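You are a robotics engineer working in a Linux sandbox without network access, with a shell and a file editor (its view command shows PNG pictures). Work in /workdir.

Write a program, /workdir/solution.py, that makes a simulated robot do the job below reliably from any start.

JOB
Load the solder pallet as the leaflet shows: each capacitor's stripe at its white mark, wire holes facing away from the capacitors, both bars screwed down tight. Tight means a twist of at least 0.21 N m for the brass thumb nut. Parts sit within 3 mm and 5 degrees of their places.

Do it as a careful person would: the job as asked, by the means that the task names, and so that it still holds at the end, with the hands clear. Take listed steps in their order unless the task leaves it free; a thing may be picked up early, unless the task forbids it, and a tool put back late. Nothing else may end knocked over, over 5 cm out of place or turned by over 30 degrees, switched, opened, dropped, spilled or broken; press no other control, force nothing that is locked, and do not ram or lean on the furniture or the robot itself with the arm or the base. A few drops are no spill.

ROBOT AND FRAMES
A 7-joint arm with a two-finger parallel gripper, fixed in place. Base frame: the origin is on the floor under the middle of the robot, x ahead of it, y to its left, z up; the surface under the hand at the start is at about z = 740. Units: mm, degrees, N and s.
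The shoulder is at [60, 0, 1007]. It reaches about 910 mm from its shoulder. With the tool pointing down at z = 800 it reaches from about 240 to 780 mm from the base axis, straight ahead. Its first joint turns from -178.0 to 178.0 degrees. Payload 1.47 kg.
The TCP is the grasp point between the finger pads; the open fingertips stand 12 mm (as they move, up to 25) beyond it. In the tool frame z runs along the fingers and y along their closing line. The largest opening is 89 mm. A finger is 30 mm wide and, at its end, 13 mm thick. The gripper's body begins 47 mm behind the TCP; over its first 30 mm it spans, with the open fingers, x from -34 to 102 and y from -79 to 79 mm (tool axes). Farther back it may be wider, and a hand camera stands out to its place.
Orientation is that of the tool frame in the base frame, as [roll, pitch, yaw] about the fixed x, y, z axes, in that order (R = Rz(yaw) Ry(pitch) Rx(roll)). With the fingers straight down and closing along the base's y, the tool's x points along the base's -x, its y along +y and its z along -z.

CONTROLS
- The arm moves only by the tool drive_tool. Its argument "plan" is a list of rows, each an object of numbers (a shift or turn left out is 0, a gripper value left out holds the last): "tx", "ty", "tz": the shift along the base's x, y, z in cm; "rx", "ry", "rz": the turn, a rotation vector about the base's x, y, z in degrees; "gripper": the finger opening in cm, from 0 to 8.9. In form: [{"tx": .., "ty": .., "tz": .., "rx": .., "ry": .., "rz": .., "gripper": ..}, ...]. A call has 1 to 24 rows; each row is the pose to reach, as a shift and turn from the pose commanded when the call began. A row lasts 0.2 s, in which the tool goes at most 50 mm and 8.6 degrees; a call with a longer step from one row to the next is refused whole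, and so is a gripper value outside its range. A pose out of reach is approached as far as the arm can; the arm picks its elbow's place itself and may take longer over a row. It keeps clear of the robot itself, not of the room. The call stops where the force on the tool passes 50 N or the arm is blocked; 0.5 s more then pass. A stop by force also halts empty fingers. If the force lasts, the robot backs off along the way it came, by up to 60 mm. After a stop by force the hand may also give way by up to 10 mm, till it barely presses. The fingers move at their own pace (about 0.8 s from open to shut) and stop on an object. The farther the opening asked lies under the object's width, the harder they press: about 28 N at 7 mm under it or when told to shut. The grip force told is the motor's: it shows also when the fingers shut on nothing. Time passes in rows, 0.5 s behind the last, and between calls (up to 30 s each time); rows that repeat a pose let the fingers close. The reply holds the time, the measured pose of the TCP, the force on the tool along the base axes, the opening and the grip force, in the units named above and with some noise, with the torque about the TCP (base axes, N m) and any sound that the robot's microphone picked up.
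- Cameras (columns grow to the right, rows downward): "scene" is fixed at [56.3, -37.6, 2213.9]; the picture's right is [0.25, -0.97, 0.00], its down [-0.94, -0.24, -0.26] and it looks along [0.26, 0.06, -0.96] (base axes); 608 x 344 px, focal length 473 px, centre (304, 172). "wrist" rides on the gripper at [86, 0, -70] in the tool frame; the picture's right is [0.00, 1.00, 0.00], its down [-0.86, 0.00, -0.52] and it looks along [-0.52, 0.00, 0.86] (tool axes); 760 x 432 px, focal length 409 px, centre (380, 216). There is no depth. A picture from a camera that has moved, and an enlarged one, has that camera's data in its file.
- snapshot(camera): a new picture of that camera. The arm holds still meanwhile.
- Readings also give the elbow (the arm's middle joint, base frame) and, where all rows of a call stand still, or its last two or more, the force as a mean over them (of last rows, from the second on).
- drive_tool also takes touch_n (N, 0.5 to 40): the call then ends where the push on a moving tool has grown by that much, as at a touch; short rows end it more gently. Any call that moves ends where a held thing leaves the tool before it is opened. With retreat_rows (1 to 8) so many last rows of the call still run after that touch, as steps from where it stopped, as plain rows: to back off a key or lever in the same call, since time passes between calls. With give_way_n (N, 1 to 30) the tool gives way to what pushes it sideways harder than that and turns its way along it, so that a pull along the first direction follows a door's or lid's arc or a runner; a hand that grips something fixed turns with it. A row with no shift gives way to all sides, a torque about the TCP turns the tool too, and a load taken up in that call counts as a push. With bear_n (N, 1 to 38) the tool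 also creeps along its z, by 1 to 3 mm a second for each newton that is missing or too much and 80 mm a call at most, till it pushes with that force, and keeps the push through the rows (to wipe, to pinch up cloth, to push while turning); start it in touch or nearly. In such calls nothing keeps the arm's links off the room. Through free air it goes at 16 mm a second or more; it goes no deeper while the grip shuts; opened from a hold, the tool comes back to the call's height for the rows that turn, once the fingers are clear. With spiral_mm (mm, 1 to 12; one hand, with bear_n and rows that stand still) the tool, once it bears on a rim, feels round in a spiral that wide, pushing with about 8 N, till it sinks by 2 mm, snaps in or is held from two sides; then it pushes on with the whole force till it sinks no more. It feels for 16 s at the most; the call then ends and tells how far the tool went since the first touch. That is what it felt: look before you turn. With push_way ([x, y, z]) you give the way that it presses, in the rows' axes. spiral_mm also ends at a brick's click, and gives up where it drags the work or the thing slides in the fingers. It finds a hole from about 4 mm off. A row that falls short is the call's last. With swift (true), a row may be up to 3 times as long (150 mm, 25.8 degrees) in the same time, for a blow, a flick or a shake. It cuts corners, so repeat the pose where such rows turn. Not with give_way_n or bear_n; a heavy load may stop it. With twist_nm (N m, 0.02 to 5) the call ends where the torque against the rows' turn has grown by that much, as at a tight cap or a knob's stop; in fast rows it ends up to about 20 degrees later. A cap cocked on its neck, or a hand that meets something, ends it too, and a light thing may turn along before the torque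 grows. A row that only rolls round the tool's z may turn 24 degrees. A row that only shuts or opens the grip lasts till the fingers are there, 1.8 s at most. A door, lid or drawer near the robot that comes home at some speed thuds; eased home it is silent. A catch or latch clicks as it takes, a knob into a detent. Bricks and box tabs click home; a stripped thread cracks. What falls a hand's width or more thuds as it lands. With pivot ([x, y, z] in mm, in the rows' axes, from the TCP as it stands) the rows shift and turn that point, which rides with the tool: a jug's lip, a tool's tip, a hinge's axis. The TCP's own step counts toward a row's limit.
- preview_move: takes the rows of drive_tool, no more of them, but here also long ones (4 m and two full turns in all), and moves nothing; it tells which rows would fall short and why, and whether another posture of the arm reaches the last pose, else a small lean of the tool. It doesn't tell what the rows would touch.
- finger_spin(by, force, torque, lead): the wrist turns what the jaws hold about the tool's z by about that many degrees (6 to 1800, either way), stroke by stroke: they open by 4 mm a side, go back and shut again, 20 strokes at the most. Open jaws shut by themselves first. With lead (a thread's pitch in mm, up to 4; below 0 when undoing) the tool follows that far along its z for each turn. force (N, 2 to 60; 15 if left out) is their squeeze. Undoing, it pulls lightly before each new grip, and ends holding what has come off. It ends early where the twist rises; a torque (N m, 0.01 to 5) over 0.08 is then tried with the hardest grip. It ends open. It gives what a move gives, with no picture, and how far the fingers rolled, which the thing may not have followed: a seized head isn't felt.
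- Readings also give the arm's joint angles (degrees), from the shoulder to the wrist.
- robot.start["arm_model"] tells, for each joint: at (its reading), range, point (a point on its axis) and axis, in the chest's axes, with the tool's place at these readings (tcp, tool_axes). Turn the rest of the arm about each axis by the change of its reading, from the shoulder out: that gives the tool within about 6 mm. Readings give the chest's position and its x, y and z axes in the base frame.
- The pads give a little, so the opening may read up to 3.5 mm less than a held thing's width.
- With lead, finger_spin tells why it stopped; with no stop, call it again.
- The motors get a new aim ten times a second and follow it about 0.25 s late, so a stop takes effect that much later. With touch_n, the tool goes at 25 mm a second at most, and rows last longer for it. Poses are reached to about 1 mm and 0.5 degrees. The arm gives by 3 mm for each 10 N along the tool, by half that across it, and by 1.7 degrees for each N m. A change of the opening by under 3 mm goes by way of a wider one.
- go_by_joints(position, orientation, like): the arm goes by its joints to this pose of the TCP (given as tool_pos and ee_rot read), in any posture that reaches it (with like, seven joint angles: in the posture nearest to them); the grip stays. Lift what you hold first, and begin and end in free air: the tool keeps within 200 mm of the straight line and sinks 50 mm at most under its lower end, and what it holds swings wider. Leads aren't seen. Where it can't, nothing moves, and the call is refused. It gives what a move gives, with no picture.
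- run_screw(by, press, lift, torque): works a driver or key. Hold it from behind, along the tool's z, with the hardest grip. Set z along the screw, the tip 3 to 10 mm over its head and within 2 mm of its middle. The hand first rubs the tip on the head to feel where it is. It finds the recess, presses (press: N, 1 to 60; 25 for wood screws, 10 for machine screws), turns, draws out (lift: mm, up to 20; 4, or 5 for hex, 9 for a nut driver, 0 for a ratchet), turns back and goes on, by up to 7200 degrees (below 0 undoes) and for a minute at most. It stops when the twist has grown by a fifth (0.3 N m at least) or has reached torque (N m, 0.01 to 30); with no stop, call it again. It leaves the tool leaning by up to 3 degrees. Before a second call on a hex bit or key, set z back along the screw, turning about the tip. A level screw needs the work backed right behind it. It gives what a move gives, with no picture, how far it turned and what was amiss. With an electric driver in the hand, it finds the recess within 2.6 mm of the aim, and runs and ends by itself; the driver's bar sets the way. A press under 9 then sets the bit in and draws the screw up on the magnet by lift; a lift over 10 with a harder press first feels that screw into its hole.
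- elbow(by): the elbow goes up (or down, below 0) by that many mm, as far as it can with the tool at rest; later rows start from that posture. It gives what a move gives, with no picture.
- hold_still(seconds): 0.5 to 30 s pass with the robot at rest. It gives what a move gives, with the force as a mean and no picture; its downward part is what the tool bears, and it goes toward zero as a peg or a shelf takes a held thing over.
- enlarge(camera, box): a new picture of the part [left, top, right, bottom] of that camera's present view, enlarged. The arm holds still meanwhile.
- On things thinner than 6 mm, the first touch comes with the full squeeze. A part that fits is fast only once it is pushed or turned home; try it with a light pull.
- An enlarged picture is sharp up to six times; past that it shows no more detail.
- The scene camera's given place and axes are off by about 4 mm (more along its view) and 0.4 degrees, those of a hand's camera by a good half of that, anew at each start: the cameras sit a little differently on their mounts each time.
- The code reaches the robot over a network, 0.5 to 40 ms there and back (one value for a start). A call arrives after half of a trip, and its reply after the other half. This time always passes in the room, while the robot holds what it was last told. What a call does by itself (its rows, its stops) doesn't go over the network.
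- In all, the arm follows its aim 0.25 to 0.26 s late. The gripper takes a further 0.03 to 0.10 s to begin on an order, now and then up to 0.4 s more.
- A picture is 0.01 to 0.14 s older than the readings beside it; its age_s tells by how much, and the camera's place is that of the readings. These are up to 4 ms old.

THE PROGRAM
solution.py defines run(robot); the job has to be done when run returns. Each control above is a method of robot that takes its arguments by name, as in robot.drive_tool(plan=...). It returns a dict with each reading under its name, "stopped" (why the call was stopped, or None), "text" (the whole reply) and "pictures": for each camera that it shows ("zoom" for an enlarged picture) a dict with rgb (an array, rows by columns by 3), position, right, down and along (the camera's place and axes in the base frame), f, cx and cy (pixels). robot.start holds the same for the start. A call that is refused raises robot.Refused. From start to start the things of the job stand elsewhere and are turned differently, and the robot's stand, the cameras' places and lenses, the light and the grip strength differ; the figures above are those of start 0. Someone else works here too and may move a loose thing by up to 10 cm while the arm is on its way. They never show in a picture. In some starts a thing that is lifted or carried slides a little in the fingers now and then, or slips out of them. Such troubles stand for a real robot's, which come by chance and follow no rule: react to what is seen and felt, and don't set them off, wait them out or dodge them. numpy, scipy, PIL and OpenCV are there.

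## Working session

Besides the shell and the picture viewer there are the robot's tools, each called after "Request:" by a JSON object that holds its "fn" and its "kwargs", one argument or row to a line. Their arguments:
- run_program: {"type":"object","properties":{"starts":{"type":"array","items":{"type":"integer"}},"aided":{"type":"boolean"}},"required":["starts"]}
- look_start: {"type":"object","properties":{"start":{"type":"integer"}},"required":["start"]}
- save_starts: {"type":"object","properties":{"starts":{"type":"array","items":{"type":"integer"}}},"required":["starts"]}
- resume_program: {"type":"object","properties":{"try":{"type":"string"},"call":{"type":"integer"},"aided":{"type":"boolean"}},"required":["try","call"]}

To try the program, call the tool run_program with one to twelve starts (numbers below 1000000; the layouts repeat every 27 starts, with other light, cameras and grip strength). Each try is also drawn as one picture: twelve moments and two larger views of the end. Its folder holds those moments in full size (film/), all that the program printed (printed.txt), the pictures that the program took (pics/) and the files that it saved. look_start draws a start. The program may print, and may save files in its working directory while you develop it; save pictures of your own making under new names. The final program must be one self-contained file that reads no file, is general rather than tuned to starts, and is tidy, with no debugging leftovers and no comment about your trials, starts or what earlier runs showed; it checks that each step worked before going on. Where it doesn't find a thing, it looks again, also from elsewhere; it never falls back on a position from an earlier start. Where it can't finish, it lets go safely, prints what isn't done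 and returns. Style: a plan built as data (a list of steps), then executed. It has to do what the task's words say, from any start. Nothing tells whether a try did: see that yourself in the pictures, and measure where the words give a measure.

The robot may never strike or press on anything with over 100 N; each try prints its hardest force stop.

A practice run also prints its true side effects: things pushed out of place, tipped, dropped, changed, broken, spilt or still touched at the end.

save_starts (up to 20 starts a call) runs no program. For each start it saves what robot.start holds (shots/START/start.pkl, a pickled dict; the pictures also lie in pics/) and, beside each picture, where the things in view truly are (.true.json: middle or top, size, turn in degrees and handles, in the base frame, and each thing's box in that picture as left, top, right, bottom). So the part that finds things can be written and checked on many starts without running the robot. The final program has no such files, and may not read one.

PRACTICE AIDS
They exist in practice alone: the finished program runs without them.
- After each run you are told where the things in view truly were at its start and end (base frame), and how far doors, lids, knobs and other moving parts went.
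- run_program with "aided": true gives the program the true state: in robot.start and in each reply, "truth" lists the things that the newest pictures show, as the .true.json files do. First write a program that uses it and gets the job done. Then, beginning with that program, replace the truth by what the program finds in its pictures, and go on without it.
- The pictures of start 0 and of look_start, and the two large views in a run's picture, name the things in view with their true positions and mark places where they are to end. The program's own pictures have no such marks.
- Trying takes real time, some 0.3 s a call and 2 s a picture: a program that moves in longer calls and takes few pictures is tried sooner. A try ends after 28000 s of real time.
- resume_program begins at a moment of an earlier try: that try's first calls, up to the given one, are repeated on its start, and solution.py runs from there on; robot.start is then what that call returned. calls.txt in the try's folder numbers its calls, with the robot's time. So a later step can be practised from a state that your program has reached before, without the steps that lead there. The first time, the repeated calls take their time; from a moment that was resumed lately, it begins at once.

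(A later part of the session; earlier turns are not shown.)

```bash
cd /workdir; ls; wc -l src/*.py; ls runs | tail -5
```

```text
ba.py
ba2.py
ba3.py
base.py
build.py
cal.pkl
cal2.pkl
col.pkl
d1.py
d2.py
d3.py
dims.py
g1.py
lib.py
lv.py
mont.py
off.py
pics
rl.py
runs
shots
solution.py
src
start0
t1.py
t2.py
t3.py
t4.py
t5.py
t6.py
t7.py
view
x1.py
x2.py
x3.py
x4.py
   85 src/00_head.py
   16 src/05_debug.py
  111 src/10_shapes.py
  166 src/15_models.py
   28 src/17_colour.py
  258 src/20_vision.py
  218 src/25_scene.py
  106 src/30_arm.py
   45 src/32_eye.py
  148 src/35_grasp.py
  443 src/40_work.py
   43 src/50_plan.py
 1667 total
013_start0
014_start0
015_start0
016_start0
017_start0
```

```bash
cd /workdir; cat src/00_head.py src/05_debug.py src/10_shapes.py src/15_models.py src/17_colour.py
```

```text
"""Loads the solder pallet: boards, relays, capacitors, terminal blocks, bars and thumb nuts.

Every thing is found by matching a model of its edges and colours with pictures of the wrist
camera. Poses are 4 x 4 matrices in the base frame; lengths are in mm and angles in degrees.
"""
from collections import namedtuple
from itertools import product

import cv2
import numpy as np
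from scipy.ndimage import gaussian_filter1d
from scipy.optimize import least_squares
from scipy.spatial import ConvexHull
from scipy.spatial.transform import Rotation

TABLE_Z = 740.0
SHOULDER = np.array([60.0, 0.0, 1007.0])
UP = np.array([0.0, 0.0, 1.0])


class Trouble(Exception):
    """A step did not work out; the message tells what was seen or felt."""


# ---------------------------------------------------------------- poses

def shift(x=0.0, y=0.0, z=0.0):
    pose = np.eye(4)
    pose[:3, 3] = x, y, z
    return pose


def spin(vector):
    """The pose that turns by a rotation vector."""
    pose = np.eye(4)
    pose[:3, :3] = Rotation.from_rotvec(vector, degrees=True).as_matrix()
    return pose


def turn(axis, angle):
    return spin(np.eye(3)["xyz".index(axis)] * angle)


def inverse(pose):
    return np.linalg.inv(pose)


def carry(pose, points):
    return np.asarray(points, float) @ pose[:3, :3].T + pose[:3, 3]


def turn_between(a, b):
    """The rotation vector, in base axes, that takes pose a to pose b."""
    return Rotation.from_matrix(b[:3, :3] @ a[:3, :3].T).as_rotvec(degrees=True)


def turned_about(pose, point, vector):
    return shift(*point) @ spin(vector) @ shift(*-np.asarray(point)) @ pose


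def norm(vector):
    return float(np.linalg.norm(vector))


def unit(vectors):
    return vectors / (np.linalg.norm(vectors, axis=-1, keepdims=True) + 1e-12)


def wrap(angle):
    return (angle + 180.0) % 360.0 - 180.0


def bearing(vector):
    return float(np.degrees(np.arctan2(vector[1], vector[0])))


def lean_of(pose):
    """The angle between the pose's z axis and the vertical."""
    return float(np.degrees(np.arccos(np.clip(pose[2, 2], -1, 1))))


def fingertip(gap):
    """How far the fingertips stand beyond the TCP; they swing on 55 mm links."""
    return np.sqrt(55.0 ** 2 - ((gap - 18.0) / 2) ** 2) - 29.7



import time as _time, pickle as _pickle  # debug
_log = open("log.txt", "w") if __name__ != "__offline__" else None  # debug
def log(*words):  # debug
    text = " ".join(np.array2string(np.round(w, 2), suppress_small=True, max_line_width=200) if isinstance(w, np.ndarray) else f"{w:.2f}" if isinstance(w, float) else str(w) for w in words)  # debug
    print(text, file=_log, flush=True)  # debug
def brief(pose):  # debug
    return "(%.1f %.1f %.1f | %.1f lean %.1f)" % (*pose[:3, 3], bearing(pose[:3, 0]), min(lean_of(pose), 180 - lean_of(pose)) if abs(lean_of(pose) - 90) > 25 and pose[2, 2] < 0 else lean_of(pose))  # debug
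_calls = [0]  # debug
def debug_call(arm, control, arguments, reply):  # debug
    _calls[0] += 1  # debug
    extra = {k: v for k, v in arguments.items() if k not in ("plan", "box", "camera")}  # debug
    text = reply.get("text", "")  # debug
    sound = [line for line in text.splitlines() if "sound" in line or "hear" in line]  # debug
    log("   #%d" % _calls[0], reply.get("clock"), control, len(arguments.get("plan", [])), extra or "", brief(arm.tool), "gap", arm.gap, "F", reply.get("force"), "q", np.round(reply.get("joint angles", [0])).astype(int), reply.get("stopped") or "", sound or "", text.replace("\n", "; ") if control in ("finger_spin", "go_by_joints", "preview_move") or "spiral_mm" in arguments else "")  # debug

# ---------------------------------------------------------------- models of the things

def corners(x, y, length, width, z):
    return np.array([[x + i * length / 2, y + j * width / 2, z]
                     for i, j in ((-1, -1), (1, -1), (1, 1), (-1, 1))])


def circle(x, y, radius, z, count):
    angles = np.arange(count) * 2 * np.pi / count
    return np.stack([x + radius * np.cos(angles), y + radius * np.sin(angles), np.full(count, z)], 1)


def patch(x, y, length, width, z, columns, rows):
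    u, v = np.meshgrid(np.linspace(-0.5, 0.5, columns) * length, np.linspace(-0.5, 0.5, rows) * width)
    return np.stack([x + u.ravel(), y + v.ravel(), np.full(u.size, z)], 1)


class Shape:
    """A thing's edges, coloured spots and convex solids, in its own frame (origin under its middle).

    Edge points lie step apart. Up to the height of its deck it is a floor that other things may lie on.
    """

    def __init__(self, step, deck=0.0):
        self.step, self.deck = step, deck
        self.points, self.tangents = np.zeros((0, 3)), np.zeros((0, 3))
        self.spots, self.colours = np.zeros((0, 3)), np.zeros(0, str)
        self.tubes, self.solids, self.vertices = [], [], np.zeros((0, 3))
        self.planes = np.zeros((0, 14, 4))

    @property
    def middle(self):
        return (self.points.min(0) + self.points.max(0)) / 2

    def line(self, a, b):
        a, b = np.asarray(a, float), np.asarray(b, float)
        count = int(norm(b - a) / self.step + 0.37) + 1
        self.points = np.vstack([self.points, a + np.outer((np.arange(count) + 0.5) / count, b - a)])
        self.tangents = np.vstack([self.tangents, np.tile(unit(b - a), (count, 1))])

    def outline(self, points):
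        for a, b in zip(points, np.roll(points, -1, 0)):
            self.line(a, b)

    def ring(self, x, y, radius, z):
        points = circle(x, y, radius, z, max(10, int(2 * np.pi * radius / self.step)))
        self.points = np.vstack([self.points, points])
        self.tangents = np.vstack([self.tangents, unit(np.cross(UP, points - [x, y, z]))])

    def paint(self, colour, points):
        self.spots = np.vstack([self.spots, points])
        self.colours = np.concatenate([self.colours, [colour] * len(points)])

    def solid(self, near, far):
        """A prism between two like outlines: it hides what is behind it and is in the hand's way."""
        vertices = np.vstack([near, far])
        planes = np.unique(ConvexHull(vertices).equations.round(4), axis=0)
        self.planes = np.vstack([self.planes, [np.resize(planes, (14, 4))]])
        self.vertices = np.vstack([self.vertices, vertices])
        self.solids.append(vertices)

    def prism(self, near, far):
        self.solid(near, far)
        self.outline(near)
        self.outline(far)
        for a, b in zip(near, far):
            self.line(a, b)

    def box(self, x, y, length, width, low, high, edges=True):
        (self.prism if edges else self.solid)(corners(x, y, length, width, low), corners(x, y, length, width, high))

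    def tube(self, x, y, radius, low, high):
        self.tubes.append((x, y, radius, low, high))
        self.solid(circle(x, y, radius, low, 12), circle(x, y, radius, high, 12))

    def fence(self, x, y, length, width, wall, low, high, bevel):
        """A low wall round a rectangular seat of the given inner size."""
        self.outline(corners(x, y, length + 2 * wall, width + 2 * wall, high))
        self.outline(corners(x, y, length + 2 * wall, width + 2 * wall, low))
        self.outline(corners(x, y, length, width, high - bevel))
        self.outline(corners(x, y, length, width, low))
        for side in (-1, 1):
            self.box(x + side * (length + wall) / 2, y, wall, width + 2 * wall, low, high - bevel, False)
            self.box(x, y + side * (width + wall) / 2, length + 2 * wall, wall, low, high - bevel, False)

    def edges_from(self, eye):
        """Edge points and their tangents, with the contours of round bodies as the eye sees them."""
        points, tangents = [self.points], [self.tangents]
        for x, y, radius, low, high in self.tubes:
            towards = eye[:2] - [x, y]
            if norm(towards) > 1.5 * radius:
                count = int((high - low) / self.step + 0.37) + 1
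                heights = low + (high - low) * (np.arange(count) + 0.5) / count
                for side in (-1, 1):
                    angle = np.radians(bearing(towards)) + side * np.arccos(radius / norm(towards))
                    points.append([x + radius * np.cos(angle), y + radius * np.sin(angle), 0] + np.outer(heights, UP))
                    tangents.append(np.tile(UP, (count, 1)))
        return np.vstack(points), np.vstack(tangents)

    def hides(self, points, eye, margin=-0.3):
        """Which lines of sight, from points to the eye (own frame), pass through a solid."""
        normals = self.planes[..., :3].reshape(-1, 3).T
        offsets = self.planes[..., 3].ravel() - margin
        start = (points @ normals + offsets).reshape(len(points), len(self.planes), 14)
        rise = (eye @ normals + offsets).reshape(-1, 14) - start
        crossing = -start / np.where(abs(rise) < 1e-9, 1e-9, rise)
        entry = np.where(rise < 0, crossing, 0).max(2).clip(0)
        leaving = np.where(rise >= 0, crossing, 1).min(2).clip(None, 1)
        return (entry < leaving).any(1)



PLATE, BOARD, POST, BAR, STUD = 11.0, 1.6, 42.6, 12.0, 67.2
POCKETS = [(-68.9, 55.9), (68.9, 55.9), (-68.9, -55.9), (68.9, -55.9)]
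RELAY_SEAT, CAPACITOR_SEAT, TERMINAL_SEAT = (-38, 0), (39, 18), (39, -25)
POST_ROWS, PIN_SPACING = (-106.8, 30.9), 112.8


def pallet_shape():
    """Seen from the robot, x runs to the right and y away; the yellow strip is at the near edge."""
    shape = Shape(5, 20)
    shape.box(0, 0, 298.8, 254.2, 0, PLATE, False)
    shape.outline(corners(0, 0, 298.8, 254.2, PLATE))
    for x, y in POCKETS:
        shape.fence(x, y, 120.8, 80.9, 5.1, PLATE, PLATE + 3.7, 0.9)
        shape.paint("grey", patch(x, y, 90, 56, PLATE, 3, 3))
    shape.outline(corners(-37.5, -117.9, 105.3, 16.3, PLATE))
    shape.paint("yellow", patch(-37.5, -117.9, 96, 7, PLATE, 12, 2))
    shape.outline(corners(89.9, -117.9, 55.4, 14.7, PLATE))
    shape.step = 2.5
    for x in POST_ROWS:
        for y in (-PIN_SPACING, 0, PIN_SPACING):
            shape.tube(x, y, 5.8, PLATE, POST)
            shape.tube(x, y, 2.85, POST, 58 if y else STUD - 1)
            shape.ring(x, y, 5.8, PLATE)
            shape.ring(x, y, 5.9, POST)
        shape.ring(x, 0, 2, STUD)
    return shape


def tray_shape():
    shape = Shape(8, 30)
    shape.box(0, 0, 219, 307, 0, 12)
    for x in (108, 38, -30, -108):
        shape.box(x, 0, 3.5, 299, 12, 18)
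        shape.paint("dark", patch(x, 0, 0, 280, 18, 1, 8))
    for side in (-1, 1):
        shape.box(0, side * 151.4, 219, 4.3, 12, 20)
        shape.box(0, side * 165, 86, 22, 16, 25, False)
    for x in (73, 4, -69):
        shape.paint("pale", patch(x, 0, 40, 260, 12, 2, 6))
    return shape


def leaflet_shape():
    """The sheet stands on its lower edge and leans back."""
    shape = Shape(8)
    back = turn("x", 60)
    face = carry(back, corners(0, 148.5, 420, 297, 0))
    shape.solid(face, face * [1, 1, 0] + [0, 6, -1])
    shape.line(face[0], face[1])
    for foot, top in ((face[0], face[3]), (face[1], face[2])):
        shape.line(foot, (2 * foot + top) / 3)
    for x in (-204, 204):
        shape.paint("pale", carry(back, patch(x, 55, 0, 90, 0, 1, 5)))
    shape.paint("pale", carry(back, patch(0, 50, 380, 84, 0, 10, 2)))
    return shape


def board_shape():
    shape = Shape(2.5, 10)
    shape.box(0, 0, 120, 80, 0, BOARD)
    shape.fence(*RELAY_SEAT, 32.7, 50.7, 3.3, BOARD, BOARD + 6.9, 1)
    shape.fence(*TERMINAL_SEAT, 26.6, 14.6, 3.3, BOARD, BOARD + 6, 1)
    shape.ring(*CAPACITOR_SEAT, 14.4, BOARD + 6.6)
    shape.ring(*CAPACITOR_SEAT, 11.35, BOARD + 5.6)
    shape.box(3, 0, 17.7, 26.3, BOARD, 25.6)
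    for side in (-1, 1):
        shape.line([3 + side * 5.6, -13, 25.6], [3 + side * 5.6, 13, 25.6])
        shape.paint("pale", patch(-38 + side * 18.3, 0, 0, 48, BOARD + 6.9, 1, 4))
    shape.outline(corners(39, -0.2, 10.3, 8, BOARD))
    shape.paint("green", np.vstack([patch(0, 35, 108, 0, BOARD, 9, 1), patch(5, -34, 20, 0, BOARD, 3, 1),
                                    patch(-38, 0, 0, 40, BOARD, 1, 3), patch(56, 5, 0, 20, BOARD, 1, 3)]))
    shape.paint("yellow", patch(3, 0, 5, 20, 25.6, 2, 4))
    shape.paint("dark", circle(*CAPACITOR_SEAT, 13, BOARD + 6.6, 6))
    return shape


def relay_shape(colour):
    shape = Shape(2)
    shape.box(0, 0, 31.6, 49.6, 0, 29.6)
    shape.outline(corners(0, 0, 31.7, 49.7, 8.7))
    shape.paint(colour, np.vstack([patch(0, 0, 27, 44, 29.6, 2, 5), patch(0, 0, 10, 44, 29.6, 2, 2), patch(0, 0, 20, 36, 0, 3, 4),
                                   *[patch(0, 0, 31.6, 36, z, 2, 3) for z in (11, 23)],
                                   *[patch(0, 0, 20, 49.6, z, 2, 2) for z in (11, 23)]]))
    return shape


def capacitor_shape():
    """The stripe is on the side of -y."""
    shape = Shape(1.5)
    shape.tube(0, 0, 10.9, 0, 28.5)
    shape.ring(0, 0, 10.8, 0.3)
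    shape.ring(0, 0, 10.9, 28.5)
    shape.ring(0, 0, 8.45, 30)
    shape.paint("pale", np.vstack([circle(0, 0, 6, 30, 6), circle(0, 0, 2.5, 30, 3)]))
    shape.paint("dark", circle(0, 0, 6, 0, 8))
    sleeve = np.vstack([circle(0, 0, 11, 8, 12), circle(0, 0, 11, 24, 12), circle(0, 0, 9.8, 29.6, 12)])
    shape.paint("maroon", sleeve[sleeve[:, 1] > -7])
    return shape


def terminal_shape():
    """The wire holes are on the side of -y, under the sloping edge."""
    shape = Shape(1.5)
    profile = [(-6.9, 0), (6.9, 0), (6.9, 19.9), (-2, 19.9), (-6.9, 15)]
    shape.prism(*(np.column_stack([np.full(5, x), profile]) for x in (-12.9, 12.9)))
    for x in (-9, -3, 3, 9):
        shape.ring(x, 2.65, 2.1, 20.2)
        shape.paint("pale", [[x, 2.65, 20.4]])
        shape.paint("dark", [[x, -7, 8]])
    shape.paint("lime", np.vstack([patch(0, -1.5, 18, 0, 20, 4, 1), patch(0, -4.5, 18, 0, 17.5, 4, 1)]))
    shape.paint("green", np.vstack([patch(0, 0, 18, 7, 0, 4, 2), patch(0, -7, 18, 0, 13, 4, 1),
                                    *[patch(0, 7, 18, 0, z, 4, 1) for z in (8, 15)],
                                    *[patch(0, 0, 26, 6, z, 2, 2) for z in (6, 13)]]))
    return shape


def bar_shape():
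    shape = Shape(3)
    shape.box(0, 0, 23.7, 246, 0, 11.7)
    for y in (-PIN_SPACING, 0, PIN_SPACING):
        shape.ring(0, y, 3.7, 11.8)
        shape.ring(0, y, 3.7, -0.1)
    for z in (0, 11.8):
        shape.paint("red", patch(0, 0, 15, 230, z, 2, 12))
    shape.paint("red", patch(0, 0, 24, 230, 6, 2, 8))
    return shape


def nut_shape():
    shape = Shape(1.5)
    shape.tube(0, 0, 13.7, 6.5, 18.3)
    shape.tube(0, 0, 7.7, 0, 6.5)
    for radius, z in ((13.7, 18.3), (3.3, 18.3), (13.7, 6.5), (7.7, 0), (3.3, 0)):
        shape.ring(0, 0, radius, z)
    shape.paint("yellow", np.vstack([circle(0, 0, 10.5, 18.3, 8), circle(0, 0, 6.5, 18.3, 6),
                                    circle(0, 0, 13.8, 12.5, 8), circle(0, 0, 11, 6.5, 8)]))
    return shape


PALLET, TRAY, LEAFLET = pallet_shape(), tray_shape(), leaflet_shape()

# count: how many there are. colour, blob: the patch (and its radius) that gives one away from afar.
# period: the turn after which it looks the same, 0 if round. rests: how it can lie, upright first.
# grips: (the closing line's bearing in its own frame, or None for its z; the width there); middle: of the grip.
Kind = namedtuple("Kind", "name shape count colour blob period rests grips middle")
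UPRIGHT, OVERTURNED = np.eye(4), turn("x", 180)


def relay_kind(colour, count):
    return Kind(f"{colour} relay", relay_shape(colour), count, colour, 16, 180,
                [UPRIGHT, turn("y", 90), turn("x", 90), OVERTURNED], [(0, 32), (90, 50), (None, 30)], (0, 0, 14))


BOARDS = Kind("board", board_shape(), 4, "green", 36, 360, [UPRIGHT], [(90, 26.2), (0, 18)], (3, 0, 13))
BLUE_RELAYS, BLACK_RELAYS, SPARE_RELAYS = relay_kind("blue", 2), relay_kind("black", 2), relay_kind("orange", 1)
CAPACITORS = Kind("capacitor", capacitor_shape(), 4, "maroon", 10, 0, [UPRIGHT, turn("x", 90), OVERTURNED],
                  [*((angle, 22) for angle in range(0, 180, 15)), (None, 30)], (0, 0, 15))
TERMINALS = Kind("terminal block", terminal_shape(), 4, "lime", 8, 360,
                 [UPRIGHT, turn("x", -90), turn("x", 90), turn("y", 90), turn("y", -90), OVERTURNED],
                 [(0, 26), (90, 14), (None, 20)], (0, 0, 10))
BARS = Kind("bar", bar_shape(), 2, "red", 11, 180, [UPRIGHT, turn("y", 90)], [(0, 24), (None, 12)], (0, 0, 4.5))
NUTS = Kind("thumb nut", nut_shape(), 2, "yellow", 12, 0, [UPRIGHT, OVERTURNED, turn("x", 90)],
            [*((angle, 27.4) for angle in range(0, 180, 15)), (None, 18.3)], (0, 0, 9))
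KINDS = [BOARDS, BARS, SPARE_RELAYS, BLUE_RELAYS, NUTS, TERMINALS, BLACK_RELAYS, CAPACITORS]


# ---------------------------------------------------------------- pictures and matching

# Hue, saturation and brightness of each colour, as (none, full, full, none); the pallet's brightness is 1.
ANY = (-999, -998, 998, 999)
COLOURS = {
    "grey": (ANY, (-2, -1, 0.25, 0.35), (0.5, 0.7, 1.4, 1.7)),
    "pale": (ANY, (-2, -1, 0.17, 0.25), (0.9, 1.25, 98, 99)),
    "dark": (ANY, ANY, (-2, -1, 0.7, 1.0)),
    "black": (ANY, (-2, -1, 0.22, 0.35), (-2, -1, 0.75, 1.15)),
    "red": ((-25, -12, 12, 20), (0.3, 0.5, 2, 3), (0.3, 0.5, 98, 99)),
    "maroon": ((-45, -25, 22, 36), (0.07, 0.17, 0.6, 0.75), (-2, -1, 1.2, 1.7)),
    "orange": ((10, 17, 31, 37), (0.35, 0.5, 2, 3), (0.5, 0.9, 98, 99)),
    "yellow": ((26, 34, 62, 75), (0.3, 0.5, 2, 3), ANY),
    "lime": ((85, 100, 130, 144), (0.12, 0.3, 2, 3), ANY),
    "green": ((85, 100, 160, 180), (0.1, 0.28, 2, 3), ANY),
    "blue": ((206, 214, 240, 260), (0.17, 0.36, 2, 3), ANY),
}


def likeness(rgb, colour, grey):
    """How much each pixel looks like a colour, 0 to 1; grey is the pallet's colour in this light."""
    balanced = (rgb * np.array([1.04, 1.0, 0.88]) / grey).astype(np.float32)
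    hsv = cv2.cvtColor(balanced.reshape(1, -1, 3), cv2.COLOR_RGB2HSV).reshape(rgb.shape)
    hsv[..., 0] = (hsv[..., 0] + 60) % 360 - 60
    return np.prod([np.interp(hsv[..., i], bounds, (0, 1, 1, 0)) for i, bounds in enumerate(COLOURS[colour])],
                   axis=0, dtype=np.float32)
```

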